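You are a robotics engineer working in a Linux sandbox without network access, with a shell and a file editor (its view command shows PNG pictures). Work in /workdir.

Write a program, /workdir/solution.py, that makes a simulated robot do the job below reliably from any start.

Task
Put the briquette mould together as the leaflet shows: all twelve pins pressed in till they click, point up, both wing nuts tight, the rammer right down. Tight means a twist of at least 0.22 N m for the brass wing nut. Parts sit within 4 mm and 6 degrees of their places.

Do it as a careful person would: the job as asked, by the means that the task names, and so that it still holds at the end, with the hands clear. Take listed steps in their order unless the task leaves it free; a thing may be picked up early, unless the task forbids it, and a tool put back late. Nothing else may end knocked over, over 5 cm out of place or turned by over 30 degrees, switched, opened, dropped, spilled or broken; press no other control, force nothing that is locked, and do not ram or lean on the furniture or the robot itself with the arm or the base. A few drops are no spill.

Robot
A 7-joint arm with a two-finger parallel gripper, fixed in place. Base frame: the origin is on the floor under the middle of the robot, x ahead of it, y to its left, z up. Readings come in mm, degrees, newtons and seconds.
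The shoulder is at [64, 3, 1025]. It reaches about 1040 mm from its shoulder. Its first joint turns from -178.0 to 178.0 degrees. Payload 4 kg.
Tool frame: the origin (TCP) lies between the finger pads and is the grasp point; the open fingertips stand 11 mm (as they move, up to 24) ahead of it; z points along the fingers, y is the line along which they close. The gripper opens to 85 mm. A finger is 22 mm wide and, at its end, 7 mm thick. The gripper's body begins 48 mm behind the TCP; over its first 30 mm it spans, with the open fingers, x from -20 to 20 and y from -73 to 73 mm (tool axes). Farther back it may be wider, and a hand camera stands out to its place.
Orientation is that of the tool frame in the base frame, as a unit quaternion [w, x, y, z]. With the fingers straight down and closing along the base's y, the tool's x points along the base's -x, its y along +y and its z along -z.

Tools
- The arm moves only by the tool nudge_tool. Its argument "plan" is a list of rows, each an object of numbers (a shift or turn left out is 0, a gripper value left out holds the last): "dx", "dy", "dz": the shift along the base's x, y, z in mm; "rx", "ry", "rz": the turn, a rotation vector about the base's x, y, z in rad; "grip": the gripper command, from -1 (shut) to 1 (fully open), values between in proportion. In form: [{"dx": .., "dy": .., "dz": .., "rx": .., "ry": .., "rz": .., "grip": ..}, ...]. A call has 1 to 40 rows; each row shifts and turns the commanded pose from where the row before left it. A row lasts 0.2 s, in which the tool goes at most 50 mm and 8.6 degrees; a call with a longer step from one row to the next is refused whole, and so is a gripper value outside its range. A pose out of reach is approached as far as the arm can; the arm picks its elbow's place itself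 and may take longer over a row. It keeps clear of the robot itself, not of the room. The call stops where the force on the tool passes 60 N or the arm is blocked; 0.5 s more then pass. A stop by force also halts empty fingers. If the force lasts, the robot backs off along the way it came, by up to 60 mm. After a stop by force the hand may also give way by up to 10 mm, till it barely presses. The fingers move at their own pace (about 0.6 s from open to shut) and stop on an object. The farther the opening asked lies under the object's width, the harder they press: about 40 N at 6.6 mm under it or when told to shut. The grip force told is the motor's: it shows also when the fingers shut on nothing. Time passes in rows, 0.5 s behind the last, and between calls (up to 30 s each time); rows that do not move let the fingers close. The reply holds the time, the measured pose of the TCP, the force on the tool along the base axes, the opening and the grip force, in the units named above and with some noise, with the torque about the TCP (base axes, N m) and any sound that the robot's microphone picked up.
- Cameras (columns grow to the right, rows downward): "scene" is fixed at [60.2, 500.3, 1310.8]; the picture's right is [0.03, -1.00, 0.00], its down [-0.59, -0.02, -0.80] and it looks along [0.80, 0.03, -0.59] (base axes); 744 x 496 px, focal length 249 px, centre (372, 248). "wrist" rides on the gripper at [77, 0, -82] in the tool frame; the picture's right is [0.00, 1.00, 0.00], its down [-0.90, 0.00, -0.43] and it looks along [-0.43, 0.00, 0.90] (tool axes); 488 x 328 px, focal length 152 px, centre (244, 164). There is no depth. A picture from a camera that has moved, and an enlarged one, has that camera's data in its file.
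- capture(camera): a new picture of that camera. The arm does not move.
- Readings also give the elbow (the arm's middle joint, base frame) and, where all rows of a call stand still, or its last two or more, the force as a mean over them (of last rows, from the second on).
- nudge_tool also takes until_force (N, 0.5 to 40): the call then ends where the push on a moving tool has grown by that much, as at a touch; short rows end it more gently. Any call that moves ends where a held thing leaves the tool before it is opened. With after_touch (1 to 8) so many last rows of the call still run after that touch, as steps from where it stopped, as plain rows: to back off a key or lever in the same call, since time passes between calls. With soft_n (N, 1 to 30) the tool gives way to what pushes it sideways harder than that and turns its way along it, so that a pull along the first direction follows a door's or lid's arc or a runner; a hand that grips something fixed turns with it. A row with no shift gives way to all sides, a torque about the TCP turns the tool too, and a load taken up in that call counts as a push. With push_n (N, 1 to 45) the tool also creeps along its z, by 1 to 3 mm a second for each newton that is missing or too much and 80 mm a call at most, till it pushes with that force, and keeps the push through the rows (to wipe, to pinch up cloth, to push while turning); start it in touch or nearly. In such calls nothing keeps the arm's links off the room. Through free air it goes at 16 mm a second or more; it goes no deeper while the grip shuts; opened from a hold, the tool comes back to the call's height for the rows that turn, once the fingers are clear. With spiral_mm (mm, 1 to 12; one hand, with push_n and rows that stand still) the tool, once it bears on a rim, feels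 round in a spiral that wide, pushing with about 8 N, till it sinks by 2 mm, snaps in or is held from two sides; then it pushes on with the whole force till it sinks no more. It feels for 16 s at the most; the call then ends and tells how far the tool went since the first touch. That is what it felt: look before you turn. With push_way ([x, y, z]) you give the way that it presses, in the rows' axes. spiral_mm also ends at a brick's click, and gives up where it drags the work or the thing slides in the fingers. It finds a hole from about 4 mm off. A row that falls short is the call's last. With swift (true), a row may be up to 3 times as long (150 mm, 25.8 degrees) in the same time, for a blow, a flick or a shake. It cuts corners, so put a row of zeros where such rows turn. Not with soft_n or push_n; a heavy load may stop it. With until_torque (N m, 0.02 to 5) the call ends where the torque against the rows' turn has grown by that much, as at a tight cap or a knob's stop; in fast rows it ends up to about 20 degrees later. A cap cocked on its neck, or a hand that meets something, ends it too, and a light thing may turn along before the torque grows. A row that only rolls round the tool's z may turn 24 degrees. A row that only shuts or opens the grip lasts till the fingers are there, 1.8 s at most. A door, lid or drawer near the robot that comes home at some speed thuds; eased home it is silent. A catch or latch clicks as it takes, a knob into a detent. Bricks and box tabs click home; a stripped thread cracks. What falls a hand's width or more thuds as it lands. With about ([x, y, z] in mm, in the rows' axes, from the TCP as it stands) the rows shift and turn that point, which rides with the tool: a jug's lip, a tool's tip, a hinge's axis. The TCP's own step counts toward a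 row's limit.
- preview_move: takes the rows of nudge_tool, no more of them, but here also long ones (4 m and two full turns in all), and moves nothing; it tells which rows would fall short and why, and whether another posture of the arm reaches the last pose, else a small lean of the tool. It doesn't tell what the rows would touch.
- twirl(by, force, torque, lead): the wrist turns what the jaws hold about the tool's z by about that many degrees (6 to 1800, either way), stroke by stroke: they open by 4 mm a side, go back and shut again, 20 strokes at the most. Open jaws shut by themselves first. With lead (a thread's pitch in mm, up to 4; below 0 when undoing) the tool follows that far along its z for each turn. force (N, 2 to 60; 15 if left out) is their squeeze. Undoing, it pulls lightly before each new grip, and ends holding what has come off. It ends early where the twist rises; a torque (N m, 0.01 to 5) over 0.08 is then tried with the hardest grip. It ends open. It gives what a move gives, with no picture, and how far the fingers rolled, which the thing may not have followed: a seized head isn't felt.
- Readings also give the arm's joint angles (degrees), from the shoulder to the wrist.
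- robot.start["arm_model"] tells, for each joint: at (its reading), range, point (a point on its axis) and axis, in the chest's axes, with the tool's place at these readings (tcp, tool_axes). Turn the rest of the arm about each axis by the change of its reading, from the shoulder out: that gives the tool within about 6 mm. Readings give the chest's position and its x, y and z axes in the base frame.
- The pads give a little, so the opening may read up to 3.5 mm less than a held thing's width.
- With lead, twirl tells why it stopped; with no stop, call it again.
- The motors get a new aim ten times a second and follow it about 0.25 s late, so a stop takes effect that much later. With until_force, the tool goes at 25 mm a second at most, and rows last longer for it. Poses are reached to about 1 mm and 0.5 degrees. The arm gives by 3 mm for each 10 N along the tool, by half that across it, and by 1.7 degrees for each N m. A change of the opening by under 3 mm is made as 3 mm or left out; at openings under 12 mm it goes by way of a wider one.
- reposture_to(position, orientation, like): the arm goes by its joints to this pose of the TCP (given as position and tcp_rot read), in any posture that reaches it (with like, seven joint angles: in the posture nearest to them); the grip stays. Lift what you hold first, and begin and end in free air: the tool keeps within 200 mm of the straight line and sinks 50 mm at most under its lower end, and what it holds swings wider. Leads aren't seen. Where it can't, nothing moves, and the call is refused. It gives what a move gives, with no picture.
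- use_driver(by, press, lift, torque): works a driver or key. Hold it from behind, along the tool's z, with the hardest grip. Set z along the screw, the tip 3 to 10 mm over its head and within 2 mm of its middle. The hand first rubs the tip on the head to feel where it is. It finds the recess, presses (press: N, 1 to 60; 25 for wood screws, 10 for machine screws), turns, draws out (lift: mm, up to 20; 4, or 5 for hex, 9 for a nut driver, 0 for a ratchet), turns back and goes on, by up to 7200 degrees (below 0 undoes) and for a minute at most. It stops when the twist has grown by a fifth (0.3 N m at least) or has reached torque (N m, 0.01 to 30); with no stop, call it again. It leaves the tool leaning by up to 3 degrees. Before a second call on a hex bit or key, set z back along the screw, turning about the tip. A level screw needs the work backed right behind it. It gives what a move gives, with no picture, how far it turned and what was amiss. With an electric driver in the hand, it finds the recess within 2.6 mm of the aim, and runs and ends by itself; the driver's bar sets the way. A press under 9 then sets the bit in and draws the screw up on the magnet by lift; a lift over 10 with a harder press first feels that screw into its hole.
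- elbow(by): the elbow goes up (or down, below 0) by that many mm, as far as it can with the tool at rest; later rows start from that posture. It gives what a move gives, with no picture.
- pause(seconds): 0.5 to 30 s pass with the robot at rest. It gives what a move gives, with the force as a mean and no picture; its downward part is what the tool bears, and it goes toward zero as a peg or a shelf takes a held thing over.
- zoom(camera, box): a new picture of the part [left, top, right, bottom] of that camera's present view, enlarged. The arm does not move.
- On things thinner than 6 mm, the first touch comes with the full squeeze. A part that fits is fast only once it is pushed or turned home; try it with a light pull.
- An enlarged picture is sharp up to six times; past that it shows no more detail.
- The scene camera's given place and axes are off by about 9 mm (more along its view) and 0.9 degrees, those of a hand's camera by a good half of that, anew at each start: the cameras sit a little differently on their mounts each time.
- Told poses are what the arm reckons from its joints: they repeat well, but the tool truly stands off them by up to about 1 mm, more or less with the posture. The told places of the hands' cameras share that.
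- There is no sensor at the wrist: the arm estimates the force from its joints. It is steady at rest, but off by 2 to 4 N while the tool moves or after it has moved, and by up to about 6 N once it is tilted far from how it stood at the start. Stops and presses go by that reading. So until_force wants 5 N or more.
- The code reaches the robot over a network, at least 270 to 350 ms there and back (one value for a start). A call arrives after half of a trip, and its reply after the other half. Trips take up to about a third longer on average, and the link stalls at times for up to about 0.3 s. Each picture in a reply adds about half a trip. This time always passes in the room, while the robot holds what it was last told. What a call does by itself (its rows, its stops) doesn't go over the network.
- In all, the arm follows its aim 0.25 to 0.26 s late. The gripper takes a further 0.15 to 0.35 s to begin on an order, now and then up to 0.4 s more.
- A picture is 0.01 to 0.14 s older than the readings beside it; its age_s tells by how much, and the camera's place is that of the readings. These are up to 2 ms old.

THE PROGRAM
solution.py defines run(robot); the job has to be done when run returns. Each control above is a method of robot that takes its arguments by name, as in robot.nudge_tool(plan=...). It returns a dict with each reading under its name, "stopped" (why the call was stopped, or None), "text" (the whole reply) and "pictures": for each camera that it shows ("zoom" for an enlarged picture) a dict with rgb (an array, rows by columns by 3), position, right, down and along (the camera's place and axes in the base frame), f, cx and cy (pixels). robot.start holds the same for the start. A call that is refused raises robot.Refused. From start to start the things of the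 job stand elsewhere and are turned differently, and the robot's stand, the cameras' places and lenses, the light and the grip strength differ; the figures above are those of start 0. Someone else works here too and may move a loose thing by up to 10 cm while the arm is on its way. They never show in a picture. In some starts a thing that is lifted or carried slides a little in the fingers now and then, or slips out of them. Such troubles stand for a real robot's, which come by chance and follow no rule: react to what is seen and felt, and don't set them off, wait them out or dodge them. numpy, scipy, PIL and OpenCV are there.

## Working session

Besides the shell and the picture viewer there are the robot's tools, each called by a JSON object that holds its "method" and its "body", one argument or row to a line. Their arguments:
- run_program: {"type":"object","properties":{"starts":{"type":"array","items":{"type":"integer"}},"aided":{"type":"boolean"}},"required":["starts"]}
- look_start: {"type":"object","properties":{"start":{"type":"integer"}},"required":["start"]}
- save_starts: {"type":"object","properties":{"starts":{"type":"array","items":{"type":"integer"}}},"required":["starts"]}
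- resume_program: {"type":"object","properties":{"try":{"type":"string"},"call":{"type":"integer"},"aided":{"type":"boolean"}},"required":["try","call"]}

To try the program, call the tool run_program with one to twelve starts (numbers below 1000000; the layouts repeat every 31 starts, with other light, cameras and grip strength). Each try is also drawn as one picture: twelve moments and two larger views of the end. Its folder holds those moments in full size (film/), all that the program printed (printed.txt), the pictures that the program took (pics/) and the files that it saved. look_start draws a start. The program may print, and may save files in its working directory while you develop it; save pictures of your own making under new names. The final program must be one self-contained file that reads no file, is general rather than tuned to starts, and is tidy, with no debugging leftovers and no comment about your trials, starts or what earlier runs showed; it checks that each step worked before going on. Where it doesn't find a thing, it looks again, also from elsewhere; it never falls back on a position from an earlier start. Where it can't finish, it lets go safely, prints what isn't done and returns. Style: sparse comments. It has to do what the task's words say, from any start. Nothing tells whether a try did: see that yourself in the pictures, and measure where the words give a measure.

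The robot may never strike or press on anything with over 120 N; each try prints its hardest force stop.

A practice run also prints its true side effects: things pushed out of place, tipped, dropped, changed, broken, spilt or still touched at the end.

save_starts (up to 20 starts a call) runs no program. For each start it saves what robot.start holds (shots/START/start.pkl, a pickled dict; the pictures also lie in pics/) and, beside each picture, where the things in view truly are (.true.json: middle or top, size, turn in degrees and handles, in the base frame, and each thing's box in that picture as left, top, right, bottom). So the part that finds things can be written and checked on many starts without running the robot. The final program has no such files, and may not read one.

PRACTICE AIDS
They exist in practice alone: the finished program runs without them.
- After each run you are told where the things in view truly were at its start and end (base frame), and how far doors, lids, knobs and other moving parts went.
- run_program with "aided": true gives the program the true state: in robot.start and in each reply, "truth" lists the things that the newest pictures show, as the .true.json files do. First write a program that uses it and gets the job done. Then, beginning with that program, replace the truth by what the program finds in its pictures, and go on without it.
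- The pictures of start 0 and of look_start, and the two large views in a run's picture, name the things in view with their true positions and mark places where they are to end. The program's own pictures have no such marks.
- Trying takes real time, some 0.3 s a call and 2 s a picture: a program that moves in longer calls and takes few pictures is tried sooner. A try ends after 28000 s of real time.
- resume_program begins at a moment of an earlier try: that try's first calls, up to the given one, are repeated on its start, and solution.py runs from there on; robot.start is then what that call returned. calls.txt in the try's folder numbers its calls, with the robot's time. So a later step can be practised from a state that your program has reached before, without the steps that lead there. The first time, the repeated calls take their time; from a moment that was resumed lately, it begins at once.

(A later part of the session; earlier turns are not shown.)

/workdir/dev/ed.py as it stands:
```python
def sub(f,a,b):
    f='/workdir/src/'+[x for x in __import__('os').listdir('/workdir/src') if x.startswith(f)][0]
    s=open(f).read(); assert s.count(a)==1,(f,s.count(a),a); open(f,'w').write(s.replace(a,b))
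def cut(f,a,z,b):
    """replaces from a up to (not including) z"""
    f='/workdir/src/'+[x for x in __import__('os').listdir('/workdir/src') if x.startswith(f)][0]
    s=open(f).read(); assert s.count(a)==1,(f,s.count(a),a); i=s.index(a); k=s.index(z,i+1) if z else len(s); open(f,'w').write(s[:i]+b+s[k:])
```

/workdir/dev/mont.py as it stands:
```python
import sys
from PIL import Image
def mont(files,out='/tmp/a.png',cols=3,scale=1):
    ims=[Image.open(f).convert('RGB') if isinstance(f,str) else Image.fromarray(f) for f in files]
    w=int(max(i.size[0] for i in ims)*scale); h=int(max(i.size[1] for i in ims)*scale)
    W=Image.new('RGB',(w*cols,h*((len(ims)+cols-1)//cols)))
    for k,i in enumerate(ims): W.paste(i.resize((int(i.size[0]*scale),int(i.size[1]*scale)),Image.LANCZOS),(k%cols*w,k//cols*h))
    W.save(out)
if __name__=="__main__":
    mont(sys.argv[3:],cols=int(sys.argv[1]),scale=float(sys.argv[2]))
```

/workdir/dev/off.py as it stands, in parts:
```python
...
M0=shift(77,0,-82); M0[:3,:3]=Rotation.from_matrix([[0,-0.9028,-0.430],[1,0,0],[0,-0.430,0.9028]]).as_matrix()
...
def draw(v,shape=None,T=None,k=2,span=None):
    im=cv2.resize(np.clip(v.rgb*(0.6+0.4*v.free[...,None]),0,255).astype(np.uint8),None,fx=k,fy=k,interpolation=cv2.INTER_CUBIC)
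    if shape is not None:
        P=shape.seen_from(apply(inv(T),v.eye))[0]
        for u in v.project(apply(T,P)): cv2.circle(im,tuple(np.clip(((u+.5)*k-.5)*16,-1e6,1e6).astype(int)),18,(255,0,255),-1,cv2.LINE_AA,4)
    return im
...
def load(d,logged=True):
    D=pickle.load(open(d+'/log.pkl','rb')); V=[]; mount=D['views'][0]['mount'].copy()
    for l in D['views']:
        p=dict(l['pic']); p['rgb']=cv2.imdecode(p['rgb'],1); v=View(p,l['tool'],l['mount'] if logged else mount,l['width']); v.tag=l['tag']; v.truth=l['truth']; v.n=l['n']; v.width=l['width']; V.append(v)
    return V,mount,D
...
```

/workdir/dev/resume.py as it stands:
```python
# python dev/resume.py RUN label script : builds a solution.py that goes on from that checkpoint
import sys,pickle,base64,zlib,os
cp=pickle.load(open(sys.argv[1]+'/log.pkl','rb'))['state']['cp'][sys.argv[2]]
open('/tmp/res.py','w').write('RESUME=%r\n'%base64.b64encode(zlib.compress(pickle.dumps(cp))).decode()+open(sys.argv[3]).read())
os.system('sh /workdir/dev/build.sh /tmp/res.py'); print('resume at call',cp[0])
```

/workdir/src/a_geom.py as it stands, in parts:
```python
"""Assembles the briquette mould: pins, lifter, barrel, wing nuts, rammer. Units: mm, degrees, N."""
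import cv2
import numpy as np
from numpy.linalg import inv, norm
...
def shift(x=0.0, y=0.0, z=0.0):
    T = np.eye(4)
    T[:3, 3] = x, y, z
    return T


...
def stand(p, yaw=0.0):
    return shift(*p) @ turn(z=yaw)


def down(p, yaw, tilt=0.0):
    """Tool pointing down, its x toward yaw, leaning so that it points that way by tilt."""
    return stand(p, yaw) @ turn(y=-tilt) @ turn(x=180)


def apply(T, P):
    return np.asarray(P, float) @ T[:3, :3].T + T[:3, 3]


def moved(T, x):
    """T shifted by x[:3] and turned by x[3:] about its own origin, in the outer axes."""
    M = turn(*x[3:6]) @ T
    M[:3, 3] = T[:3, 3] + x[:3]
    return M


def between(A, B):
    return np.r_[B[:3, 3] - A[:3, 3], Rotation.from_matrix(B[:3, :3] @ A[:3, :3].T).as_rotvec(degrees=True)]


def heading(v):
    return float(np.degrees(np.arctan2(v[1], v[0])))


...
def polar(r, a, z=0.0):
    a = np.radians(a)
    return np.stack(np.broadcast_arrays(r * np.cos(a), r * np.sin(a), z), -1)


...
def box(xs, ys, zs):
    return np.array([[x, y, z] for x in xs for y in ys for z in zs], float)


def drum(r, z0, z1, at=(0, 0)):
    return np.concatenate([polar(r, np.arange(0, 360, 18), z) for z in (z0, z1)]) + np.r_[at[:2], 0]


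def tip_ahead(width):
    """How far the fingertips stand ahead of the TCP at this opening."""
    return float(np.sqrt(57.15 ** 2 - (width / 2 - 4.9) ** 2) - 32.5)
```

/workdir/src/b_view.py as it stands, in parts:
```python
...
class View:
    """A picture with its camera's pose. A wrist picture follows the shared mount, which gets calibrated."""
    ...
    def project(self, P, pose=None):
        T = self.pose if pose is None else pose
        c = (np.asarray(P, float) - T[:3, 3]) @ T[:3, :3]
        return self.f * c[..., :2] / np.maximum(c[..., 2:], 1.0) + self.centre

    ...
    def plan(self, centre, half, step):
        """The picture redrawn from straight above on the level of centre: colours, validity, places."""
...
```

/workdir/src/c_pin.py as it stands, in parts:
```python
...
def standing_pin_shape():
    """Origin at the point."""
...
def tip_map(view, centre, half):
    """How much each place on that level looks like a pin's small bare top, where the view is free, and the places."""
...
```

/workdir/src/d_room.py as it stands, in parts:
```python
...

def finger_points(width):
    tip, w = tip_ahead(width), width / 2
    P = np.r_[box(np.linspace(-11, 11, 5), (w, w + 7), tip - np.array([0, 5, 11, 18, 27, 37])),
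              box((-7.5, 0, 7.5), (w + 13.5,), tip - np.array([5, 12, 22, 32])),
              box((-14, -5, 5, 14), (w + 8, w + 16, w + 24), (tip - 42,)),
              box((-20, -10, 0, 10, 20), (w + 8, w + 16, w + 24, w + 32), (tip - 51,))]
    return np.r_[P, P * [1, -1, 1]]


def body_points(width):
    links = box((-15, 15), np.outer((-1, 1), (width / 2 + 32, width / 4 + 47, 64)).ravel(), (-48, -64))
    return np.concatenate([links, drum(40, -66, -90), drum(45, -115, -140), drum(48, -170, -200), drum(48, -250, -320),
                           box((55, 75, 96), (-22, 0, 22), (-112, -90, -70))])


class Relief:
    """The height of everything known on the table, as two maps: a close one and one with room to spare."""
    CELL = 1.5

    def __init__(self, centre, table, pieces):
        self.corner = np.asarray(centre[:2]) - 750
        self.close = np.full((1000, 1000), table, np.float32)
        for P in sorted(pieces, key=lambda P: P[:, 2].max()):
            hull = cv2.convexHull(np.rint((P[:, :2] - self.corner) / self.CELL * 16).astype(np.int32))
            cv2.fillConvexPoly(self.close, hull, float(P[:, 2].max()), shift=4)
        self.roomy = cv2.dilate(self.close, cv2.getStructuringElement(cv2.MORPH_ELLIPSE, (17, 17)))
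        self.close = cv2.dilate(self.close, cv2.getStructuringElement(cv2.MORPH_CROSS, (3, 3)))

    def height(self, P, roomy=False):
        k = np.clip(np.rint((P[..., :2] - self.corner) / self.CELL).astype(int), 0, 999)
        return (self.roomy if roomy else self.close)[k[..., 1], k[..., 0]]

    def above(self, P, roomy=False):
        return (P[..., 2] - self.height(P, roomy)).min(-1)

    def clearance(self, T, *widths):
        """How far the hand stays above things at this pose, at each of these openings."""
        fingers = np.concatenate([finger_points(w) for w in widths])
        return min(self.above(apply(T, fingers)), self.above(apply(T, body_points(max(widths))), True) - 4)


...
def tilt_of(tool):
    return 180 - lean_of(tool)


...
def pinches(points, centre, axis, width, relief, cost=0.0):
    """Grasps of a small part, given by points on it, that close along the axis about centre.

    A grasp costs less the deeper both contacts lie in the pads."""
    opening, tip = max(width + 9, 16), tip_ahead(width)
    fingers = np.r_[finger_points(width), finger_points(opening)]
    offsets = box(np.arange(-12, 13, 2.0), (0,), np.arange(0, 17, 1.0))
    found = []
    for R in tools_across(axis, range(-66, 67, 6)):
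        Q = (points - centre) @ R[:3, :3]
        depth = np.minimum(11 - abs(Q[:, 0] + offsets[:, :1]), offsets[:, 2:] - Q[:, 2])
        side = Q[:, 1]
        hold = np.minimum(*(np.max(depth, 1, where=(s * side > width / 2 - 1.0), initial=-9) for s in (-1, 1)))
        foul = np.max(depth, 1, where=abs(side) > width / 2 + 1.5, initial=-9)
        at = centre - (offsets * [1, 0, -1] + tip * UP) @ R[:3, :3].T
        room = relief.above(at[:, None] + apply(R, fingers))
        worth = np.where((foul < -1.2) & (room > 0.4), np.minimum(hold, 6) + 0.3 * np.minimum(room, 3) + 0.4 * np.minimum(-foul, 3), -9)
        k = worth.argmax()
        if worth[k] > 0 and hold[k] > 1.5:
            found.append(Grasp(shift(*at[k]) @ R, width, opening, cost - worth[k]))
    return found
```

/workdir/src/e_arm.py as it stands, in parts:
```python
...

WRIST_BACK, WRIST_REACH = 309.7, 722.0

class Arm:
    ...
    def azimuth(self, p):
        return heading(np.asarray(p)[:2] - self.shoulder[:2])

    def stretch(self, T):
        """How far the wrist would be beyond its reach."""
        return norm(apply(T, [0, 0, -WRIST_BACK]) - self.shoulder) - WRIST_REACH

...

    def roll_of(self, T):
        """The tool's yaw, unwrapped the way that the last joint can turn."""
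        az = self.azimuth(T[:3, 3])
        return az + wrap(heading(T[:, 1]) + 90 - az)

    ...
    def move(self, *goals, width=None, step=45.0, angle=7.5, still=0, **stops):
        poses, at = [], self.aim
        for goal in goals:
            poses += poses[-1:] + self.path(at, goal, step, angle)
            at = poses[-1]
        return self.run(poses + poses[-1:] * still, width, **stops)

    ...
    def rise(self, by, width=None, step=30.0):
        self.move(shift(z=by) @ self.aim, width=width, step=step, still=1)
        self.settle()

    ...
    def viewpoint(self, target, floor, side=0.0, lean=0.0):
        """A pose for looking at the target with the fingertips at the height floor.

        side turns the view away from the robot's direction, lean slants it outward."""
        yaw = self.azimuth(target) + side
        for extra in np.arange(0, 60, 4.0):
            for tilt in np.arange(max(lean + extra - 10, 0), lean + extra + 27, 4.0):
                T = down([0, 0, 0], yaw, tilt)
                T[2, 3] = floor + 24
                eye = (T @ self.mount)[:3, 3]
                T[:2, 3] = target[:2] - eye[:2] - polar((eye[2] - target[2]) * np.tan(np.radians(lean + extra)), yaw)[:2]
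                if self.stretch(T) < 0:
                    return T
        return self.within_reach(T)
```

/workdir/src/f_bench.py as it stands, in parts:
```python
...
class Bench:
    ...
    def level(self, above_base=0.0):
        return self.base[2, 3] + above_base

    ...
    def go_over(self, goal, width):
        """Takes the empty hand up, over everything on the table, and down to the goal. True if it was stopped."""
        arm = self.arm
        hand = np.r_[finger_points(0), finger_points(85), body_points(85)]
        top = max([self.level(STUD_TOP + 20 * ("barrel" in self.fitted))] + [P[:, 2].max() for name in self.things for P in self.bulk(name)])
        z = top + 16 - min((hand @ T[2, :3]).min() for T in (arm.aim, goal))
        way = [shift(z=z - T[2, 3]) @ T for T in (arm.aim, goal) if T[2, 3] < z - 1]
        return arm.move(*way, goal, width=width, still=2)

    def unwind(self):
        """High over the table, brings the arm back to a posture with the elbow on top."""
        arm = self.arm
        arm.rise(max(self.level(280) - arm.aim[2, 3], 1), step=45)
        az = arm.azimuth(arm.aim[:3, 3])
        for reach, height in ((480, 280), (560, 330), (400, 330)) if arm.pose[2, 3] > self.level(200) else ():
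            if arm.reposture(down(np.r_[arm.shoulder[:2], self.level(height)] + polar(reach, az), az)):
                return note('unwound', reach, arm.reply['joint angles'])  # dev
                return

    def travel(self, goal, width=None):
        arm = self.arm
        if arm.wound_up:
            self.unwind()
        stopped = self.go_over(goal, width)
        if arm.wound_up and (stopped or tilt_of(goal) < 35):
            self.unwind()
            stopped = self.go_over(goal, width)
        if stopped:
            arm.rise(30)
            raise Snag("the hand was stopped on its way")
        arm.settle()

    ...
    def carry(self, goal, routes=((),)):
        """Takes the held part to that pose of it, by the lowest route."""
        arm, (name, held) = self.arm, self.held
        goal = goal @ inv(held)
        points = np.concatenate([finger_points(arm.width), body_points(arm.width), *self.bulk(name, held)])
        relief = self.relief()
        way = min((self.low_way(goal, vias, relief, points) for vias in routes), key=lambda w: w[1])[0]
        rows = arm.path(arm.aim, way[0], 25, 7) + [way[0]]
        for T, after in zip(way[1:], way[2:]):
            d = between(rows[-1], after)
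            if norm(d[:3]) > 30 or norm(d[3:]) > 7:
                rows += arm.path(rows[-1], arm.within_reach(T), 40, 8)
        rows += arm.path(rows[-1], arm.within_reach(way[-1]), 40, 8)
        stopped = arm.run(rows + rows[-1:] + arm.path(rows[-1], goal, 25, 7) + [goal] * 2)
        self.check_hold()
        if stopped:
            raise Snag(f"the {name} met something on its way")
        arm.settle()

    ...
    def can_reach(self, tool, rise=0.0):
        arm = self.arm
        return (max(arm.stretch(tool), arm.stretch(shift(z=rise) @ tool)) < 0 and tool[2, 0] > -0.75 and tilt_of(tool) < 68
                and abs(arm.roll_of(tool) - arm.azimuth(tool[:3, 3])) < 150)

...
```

```bash
cd /workdir && cat > /tmp/j8.py <<'E'
exec(open('/workdir/dev/off.py').read())
V,m,D=load('runs/025_start2')
import glob
from PIL import Image
pic=pickle.load(open('shots/0/start.pkl','rb'))
ims=[]
def pieces(width):
    tip,w=tip_ahead(width),width/2
    def slab(x,pts): return np.array([[s*x,y,z] for y,z in pts for s in(-1,1)],float)
    def link(x,a,b,r=6.5): return slab(x,[np.array(c)+polar(r,k)[:2] for c in(a,b) for k in range(0,360,45)])
    return [slab(11,[(w,tip),(w+7,tip),(w+7,tip-38),(w,tip-38)]),
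      slab(7.5,[(w+7,tip),(w+13.5,tip-5),(w+13.5,tip-38),(w+7,tip-38)]),
      link(14,(w+7.7,tip-44.5),(w+25.7,tip-51)),
      link(20,(w+7.7,tip-44.5),(13.2,-77.5)),
      link(14,(w+25.7,tip-51),(54+w/5,-64-w/2))]
S=[v for v in V if v.tag=='view/survey'][:1]
v0=View(pic['pictures']['wrist']); v0.tool=v0.told@inv(M0); v0.mount=M0; v0.width=85
for v in [v0]+S:
    k=3; im=cv2.resize(np.clip(255*(v.rgb/255)**0.5,0,255).astype(np.uint8),None,fx=k,fy=k,interpolation=cv2.INTER_CUBIC)
    for P,c in zip(pieces(v.width),[(255,0,0),(0,255,0),(255,255,0),(255,0,255),(0,255,255)]):
        cv2.polylines(im,[cv2.convexHull(((v.project(apply(v.tool,P))+.5)*k).astype(np.int32))],True,c,1)
    ims.append(im[500:,300:1300])
mont(ims,cols=1)
E
python /tmp/j8.py
```

```text
(no output)
```

View /tmp/a.png

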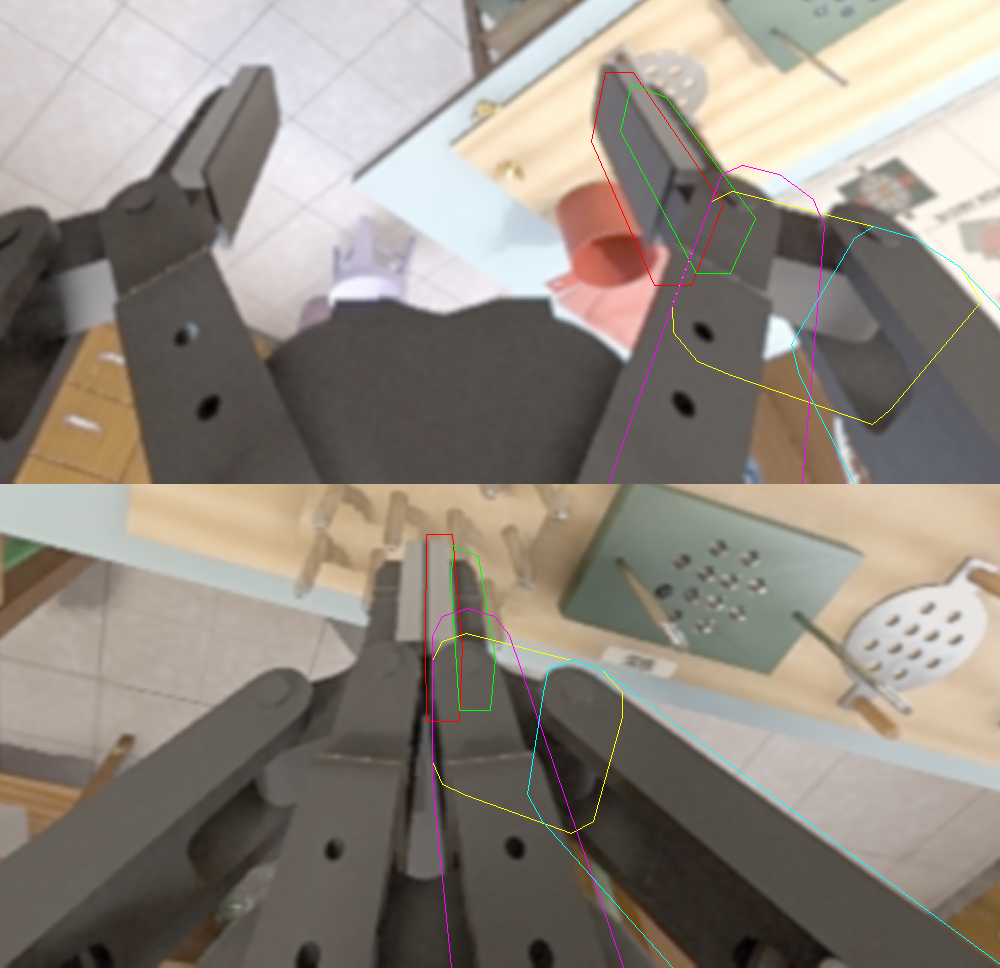

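```bash
cd /workdir && cat > /tmp/j7.py <<'E'
exec(open('/workdir/dev/off.py').read())
V,m,D=load('runs/025_start8')
S=[v for v in V if v.n in(304,360,392,374,376,378,410,412,414)]
ims=[]
for v in S:
    P=[t for t in v.truth if 'pin' in t['name']]; t=min(P,key=lambda t:norm(v.project(np.array(t['centre'])+[0,0,25])-[244,164]))
    ims.append(draw(v,standing_pin_shape(),stand(np.array(t['centre'])+[0,0,42.5]),k=1)); print(v.n,v.tag,t['centre'])
mont(ims,cols=3,scale=0.9)
E
python /tmp/j7.py
```

```text
304 take_pin/fit_pin [459.0, 567.0, 789.0]
360 take_pin/fit_pin [428.0, 598.0, 789.0]
374 view/measure_pin [450.0, 434.0, 789.0]
376 view/measure_pin [450.0, 434.0, 789.0]
378 view/measure_pin [450.0, 434.0, 789.0]
392 take_pin/fit_pin [428.0, 598.0, 789.0]
410 view/measure_pin [357.0, 527.0, 789.0]
412 view/measure_pin [357.0, 527.0, 789.0]
414 view/measure_pin [357.0, 527.0, 789.0]
```

View /tmp/a.png

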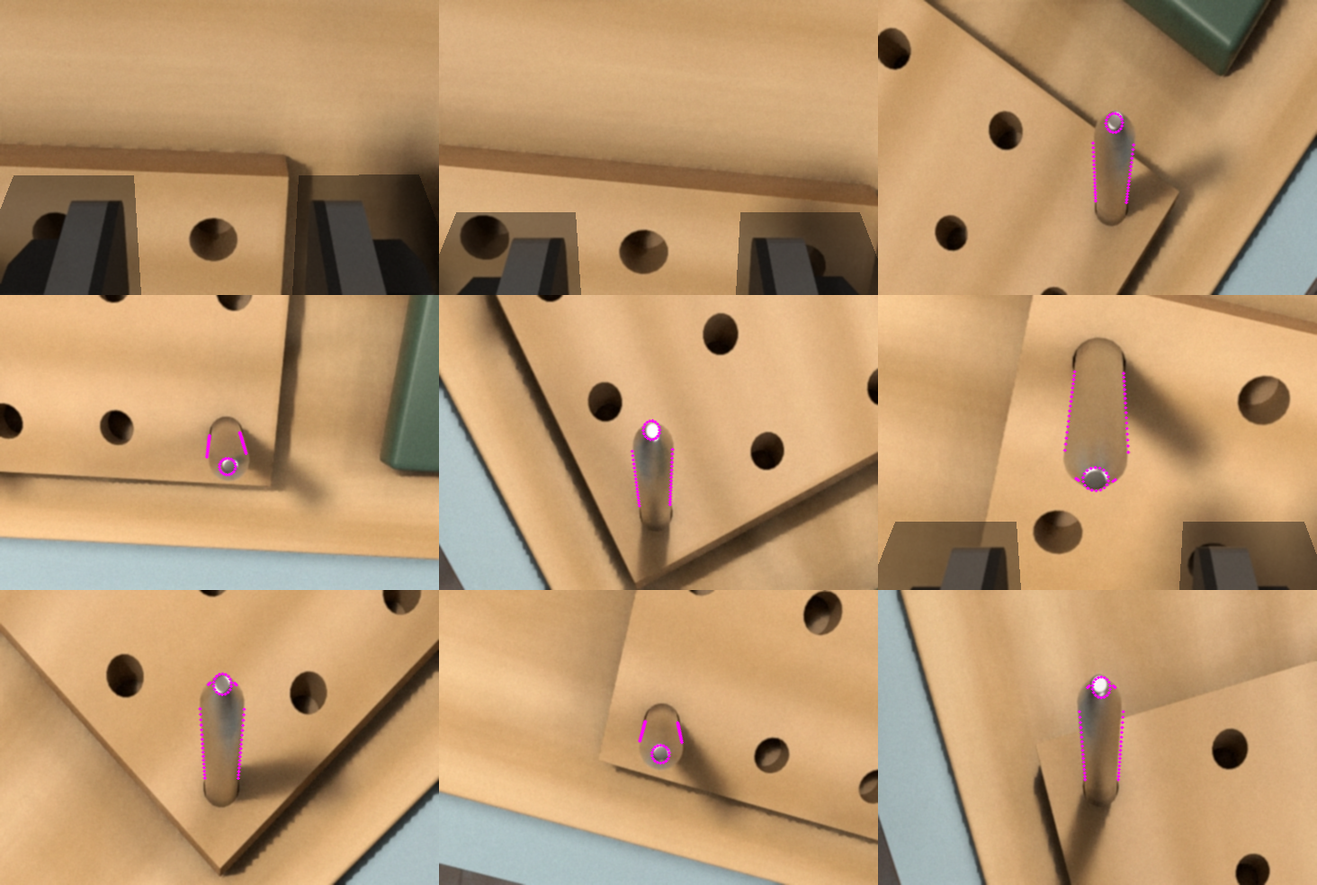

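```bash
cd /workdir && grep -h "\] rack\|\] board" runs/025_start*/notes.txt runs/022*/notes.txt | cut -c1-100; cat > /tmp/j7.py <<'E'
exec(open('/workdir/dev/off.py').read())
V,m,D=load('runs/025_start8')
v=[v for v in V if 'find_pins' in v.tag][0]
c=np.array([440,516,831.5]); sp,valid,P=tip_map(v,c,170)
rgb=v.plan(c,170,1.0)[0]
mont([draw(v,k=1),np.clip(rgb,0,255).astype(np.uint8),np.clip(np.stack([sp*200+60]*2+[valid*80],-1),0,255).astype(np.uint8)],cols=3)
E
python /tmp/j7.py
```

```text
[26 59] board [-0.1 -0.4 -0.6  0.1 -0.1  0. ] 0.85
[28 65] rack [333.5 480.5 831.1] y135.0 l0.0 0.51
[26 63] board [-0.4 -0.2 -0.6  0.1 -0.   0. ] 0.96
[28 69] rack [334.1 552.1 831.7] y135.0 l0.0 0.47
[26 58] board [-0.1 -0.3 -0.5  0.1 -0.   0.1] 0.92
[28 65] rack [332.6 481.  831.6] y135.0 l0.0 0.55
[26 60] board [-0.3 -0.2 -0.6  0.  -0.1 -0.1] 0.9
[28 66] rack [369.8 586.3 831.4] y135.0 l0.0 0.45
[26 58] board [-0.7 -0.3 -0.5  0.1 -0.   0.1] 0.87
[28 64] rack [262.8 552.4 832.1] y135.0 l0.0 0.49
[26 63] board [-0.1 -0.4 -0.4 -0.   0.  -0. ] 0.87
[28 69] rack [475.  551.1 831.4] y135.0 l0.0 0.45
[26 60] board [-0.  -0.3 -0.6  0.1  0.1  0. ] 0.89
[28 66] rack [404.7 551.5 831.3] y135.0 l0.0 0.44
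[26 59] board [ 0.4 -0.6 -0.4 -0.  -0.1 -0.1] 0.75
[28 65] rack [227.8 587.4 831.5] y135.0 l0.0 0.53
```

View /tmp/a.png

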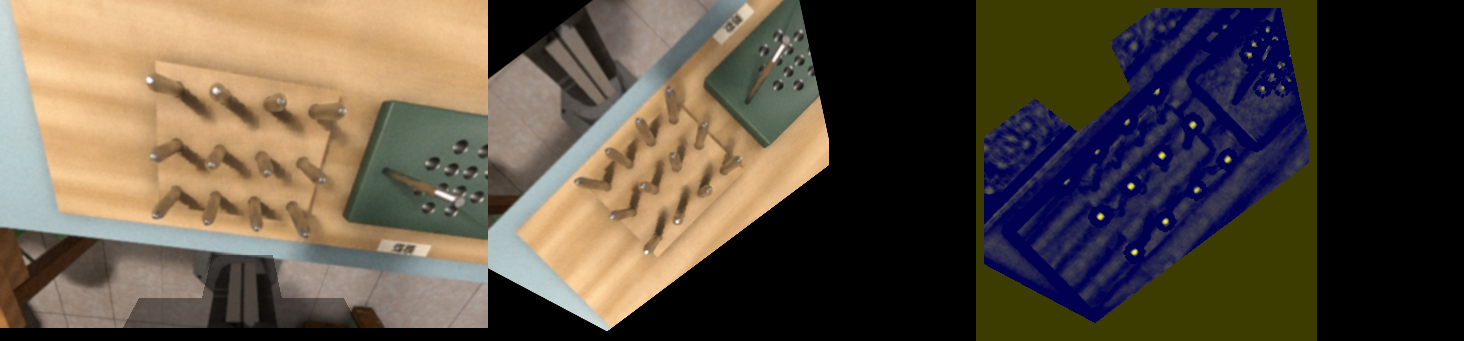

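```bash
cd /workdir && cp -r src /tmp/src_bak3 && cat > /tmp/e7.py <<'E'
exec(open('/workdir/dev/ed.py').read())
sub('a_','''import cv2
''','''from functools import lru_cache

import cv2
''')
cut('d_r','''def finger_points(width):''','''class Relief:''','''@lru_cache(64)
def finger_points(width, spacing=4.0):
    """Points on the pads and links of the fingers, in the tool frame."""
    tip, w = tip_ahead(width), width / 2
    knuckle, joint, root = np.array([[w + 7.7, tip - 44.5], [w + 25.7, tip - 51], [13.2, -77.5]])

    def link(*ends):
        return (np.array(ends)[:, None] + polar(6.5, np.arange(0, 360, 45))[:, :2]).reshape(-1, 2)
    points = []
    for half, outline in ((11, [(w, tip), (w + 7, tip), (w + 7, tip - 38), (w, tip - 38)]),
                          (7.5, [(w + 7, tip), (w + 13.5, tip - 5), (w + 13.5, tip - 38)]),
                          (15, link(knuckle, joint)), (15, link(joint, (54 + w / 5, -64 - w / 2))),
                          (20, link(0.8 * knuckle + 0.2 * root, root))):
        corners = np.array(outline)[ConvexHull(outline).vertices]
        for a, b in zip(corners, np.roll(corners, -1, 0)):
            points += [(x, *p) for p in np.linspace(a, b, int(norm(b - a) / spacing) + 1, endpoint=False)
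                       for x in np.linspace(-half, half, int(2 * half / spacing) + 2)]
    return np.r_[points, np.multiply(points, [1, -1, 1])]


BODY = np.concatenate([drum(r, z, z - 15) for r, z in ((40, -72), (44, -102), (45, -132), (48, -170), (48, -215), (48, -260), (48, -305))]
                      + [box((55, 68, 82, 96), (-22, -8, 8, 22), (-112, -90, -70))])


''')
sub('d_r','self.above(apply(T, body_points(max(widths))), True) - 4','self.above(apply(T, BODY), True) - 4')
sub('d_r','''    fingers = np.r_[finger_points(width), finger_points(opening)]
''','''    fingers = np.r_[finger_points(width, 9.0), finger_points(opening, 9.0)]
    fingers = fingers[fingers[:, 2] > tip - 47]
''')
sub('f_','finger_points(85), body_points(85)]','finger_points(85), BODY]')
sub('f_','finger_points(arm.width), body_points(arm.width),','finger_points(arm.width), BODY,')
sub('e_','WRIST_BACK, WRIST_REACH = 309.7, 722.0','UPPER_ARM, FOREARM, WRIST_BACK, WRIST_REACH = 420.8, 314.3, 309.7, 722.0')
cut('e_','''    def stretch(self, T):''','''    def roll_of''','''    def wrist(self, T):
        return apply(T, [0, 0, -WRIST_BACK]) - self.shoulder

    def slack(self, T):
        """About how many mm the pose is from the arm's limits, with the elbow on top."""
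        wrist = self.wrist(T)
        d = norm(wrist)
        slope = np.arcsin(wrist[2] / d) - np.arccos(np.clip((FOREARM ** 2 + d ** 2 - UPPER_ARM ** 2) / (2 * FOREARM * d), -1, 1))
        bend = np.degrees(np.arccos(np.clip(polar(np.cos(slope), heading(wrist), np.sin(slope)) @ T[:3, 2], -1, 1)))
        return min(WRIST_REACH - d, d - 285, 2 * (110 - bend))

    def within_reach(self, T):
        """The pose, if it is too far, leaning outward a little and then drawn in."""
        def over(wrist):
            return max(norm(wrist[:2]) - np.sqrt(max((WRIST_REACH + 4) ** 2 - wrist[2] ** 2, 0)), 0)
        az = heading(self.wrist(T))
        T = moved(T, np.r_[0, 0, 0, polar(min(over(self.wrist(T)) / 5, 5), az - 90)])
        return shift(*polar(-over(self.wrist(T)), az)) @ T

    def eased(self, T):
        """The pose, set more upright as far as the arm needs it."""
        upright = between(T, down(T[:3, 3], self.roll_of(T)))
        poses = (self.within_reach(moved(T, s * upright)) for s in np.linspace(0, 1, 13))
        return next((P for P in poses if self.slack(P) > -6), T)

''')
cut('e_','''        yaw = self.azimuth(target) + side
''',None,'''        for yaw in self.azimuth(target) + side * np.array([1, 0.7, 0.4, 0]):
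            for slant in lean + np.arange(0, 60, 4.0):
                for tilt in np.arange(max(slant - 10, 0), min(slant + 27, 66), 4.0):
                    T = down([0, 0, floor + 24], yaw, tilt)
                    eye = (T @ self.mount)[:3, 3]
                    T[:2, 3] = target[:2] - eye[:2] - polar((eye[2] - target[2]) * np.tan(np.radians(slant)), yaw)[:2]
                    if self.slack(T) > 0:
                        return T
        return self.eased(T)

''')
sub('f_','''        way = [shift(z=z - T[2, 3]) @ T for T in''','''        way = [arm.eased(shift(z=z - T[2, 3]) @ T) for T in''')
sub('f_','''        arm.rise(max(self.level(280) - arm.aim[2, 3], 1), step=45)
''','''        arm.move(arm.eased(shift(z=max(self.level(280) - arm.aim[2, 3], 1)) @ arm.aim), still=1)
''')
sub('f_','''        if arm.wound_up and (stopped or tilt_of(goal) < 35):''','''        if not arm.reply["stopped"] and (stopped or arm.wound_up and tilt_of(goal) < 35):''')
sub('f_','''        return (max(arm.stretch(tool), arm.stretch(shift(z=rise) @ tool)) < 0 and tool[2, 0] > -0.75 and tilt_of(tool) < 68
                and abs(arm.roll_of(tool) - arm.azimuth(tool[:3, 3])) < 150)''','''        return (tool[2, 0] > -0.75 and tilt_of(tool) < 68 and abs(arm.roll_of(tool) - arm.azimuth(tool[:3, 3])) < 150
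                and all(arm.slack(T) > 0 for T in (tool, shift(z=rise) @ tool, tool @ shift(z=-35))))''')
E
python /tmp/e7.py; grep -n "stretch\|body_points" src/*.py; python - <<'E'
import json,glob,numpy as np
for s in range(20):
    f=glob.glob('/workdir/shots/%d/pics/*scene.true.json'%s)
    if not f: continue
    P=np.array([t['centre'] for t in json.load(open(f[0]))['things'] if 'pin' in t['name']])
    c=P.mean(0)[:2]+np.array([233.7+4.8,-233.7+4.8])/2**.5
    print(s,len(P),'u %.0f v %.0f r %.0f'%((c[0]-c[1])/2**.5,c.sum()/2**.5,np.hypot(c[0]-60,c[1])),end=' | ')
E
```

```text
0 12 u 129 v 680 r 643 | 1 12 u 130 v 580 r 544 | 2 12 u 79 v 630 r 589 | 3 12 u 130 v 580 r 544 | 4 12 u -21 v 580 r 541 | 5 12 u 80 v 680 r 638 | 6 12 u 30 v 580 r 538 | 7 12 u 129 v 630 r 594 | 8 12 u 179 v 680 r 652 | 9 12 u 79 v 630 r 589 | 10 12 u 129 v 630 r 594 | 11 12 u 79 v 580 r 539 | 12 12 u 79 v 680 r 638 | 13 12 u 29 v 580 r 537 | 14 12 u 30 v 580 r 538 | 15 12 u 29 v 630 r 587 | 16 12 u -21 v 630 r 591 | 17 12 u 79 v 580 r 539 | 18 12 u 80 v 680 r 638 | 19 12 u 179 v 680 r 652 | 
```

```bash
cd /workdir; ls; ls src dev; wc -l src/*; cat dev/build.sh dev/full.sh dev/again.sh
```

```text
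__pycache__
dev
first.py
pics
runs
shots
solution.py
src
start0
dev:
X0.npy
X1.npy
again.sh
build.sh
cal1.py
cal2.py
calls.py
d1.py
d2.py
ed.py
full.sh
kin.py
last.sh
lib0.py
m.py
mont.py
off.py
old_job.py
p1.py
p2.py
r1.py
r2.py
r3.py
r4.py
rep.py
resume.py
survey.py
wrap.py

src:
a_geom.py
b_view.py
c_parts.py
c_pin.py
d_nut.py
d_room.py
e_arm.py
f_bench.py
g_job.py
z_run.py
   97 src/a_geom.py
  279 src/b_view.py
   95 src/c_parts.py
  101 src/c_pin.py
  127 src/d_nut.py
  111 src/d_room.py
  173 src/e_arm.py
  285 src/f_bench.py
  635 src/g_job.py
   31 src/z_run.py
 1934 total
# build.sh [dev script]: sources + dev wrapper + script -> solution.py ; no argument: the final program
cd /workdir
if [ -z "$1" ]; then cat src/[a-z]_*.py | grep -v '# dev$' > solution.py; else cat src/[a-y]_*.py dev/wrap.py $1 > solution.py; fi
python -m py_compile solution.py && wc -l solution.py
# full.sh [extra dev file]: the whole job under the spy
cd /workdir
( [ -n "$1" ] && cat $1; sed 's/^def run(/def body(/' src/z_run.py; echo 'def run(robot): guarded(body,robot)' ) > /tmp/full.py
[ -n "$1" ] && sed -i 's/^    job = Job(robot)/    job = Job(robot); extra(job)/' /tmp/full.py
sh dev/build.sh /tmp/full.py
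# again.sh RUN k [extra dev file]: goes on after the step with that number
cd /workdir
( [ -n "$3" ] && cat $3; sed -e 's/^def run(/def body(/' -e "s/^    job = Job(robot)/    job = restore(robot)${3:+; extra(job)}/" -e "s/in enumerate(steps):/in list(enumerate(steps))[$2+1:]:/" src/z_run.py; echo 'def run(robot): guarded(body,robot)' ) > /tmp/again.py
python dev/resume.py $1 $2 /tmp/again.py
```

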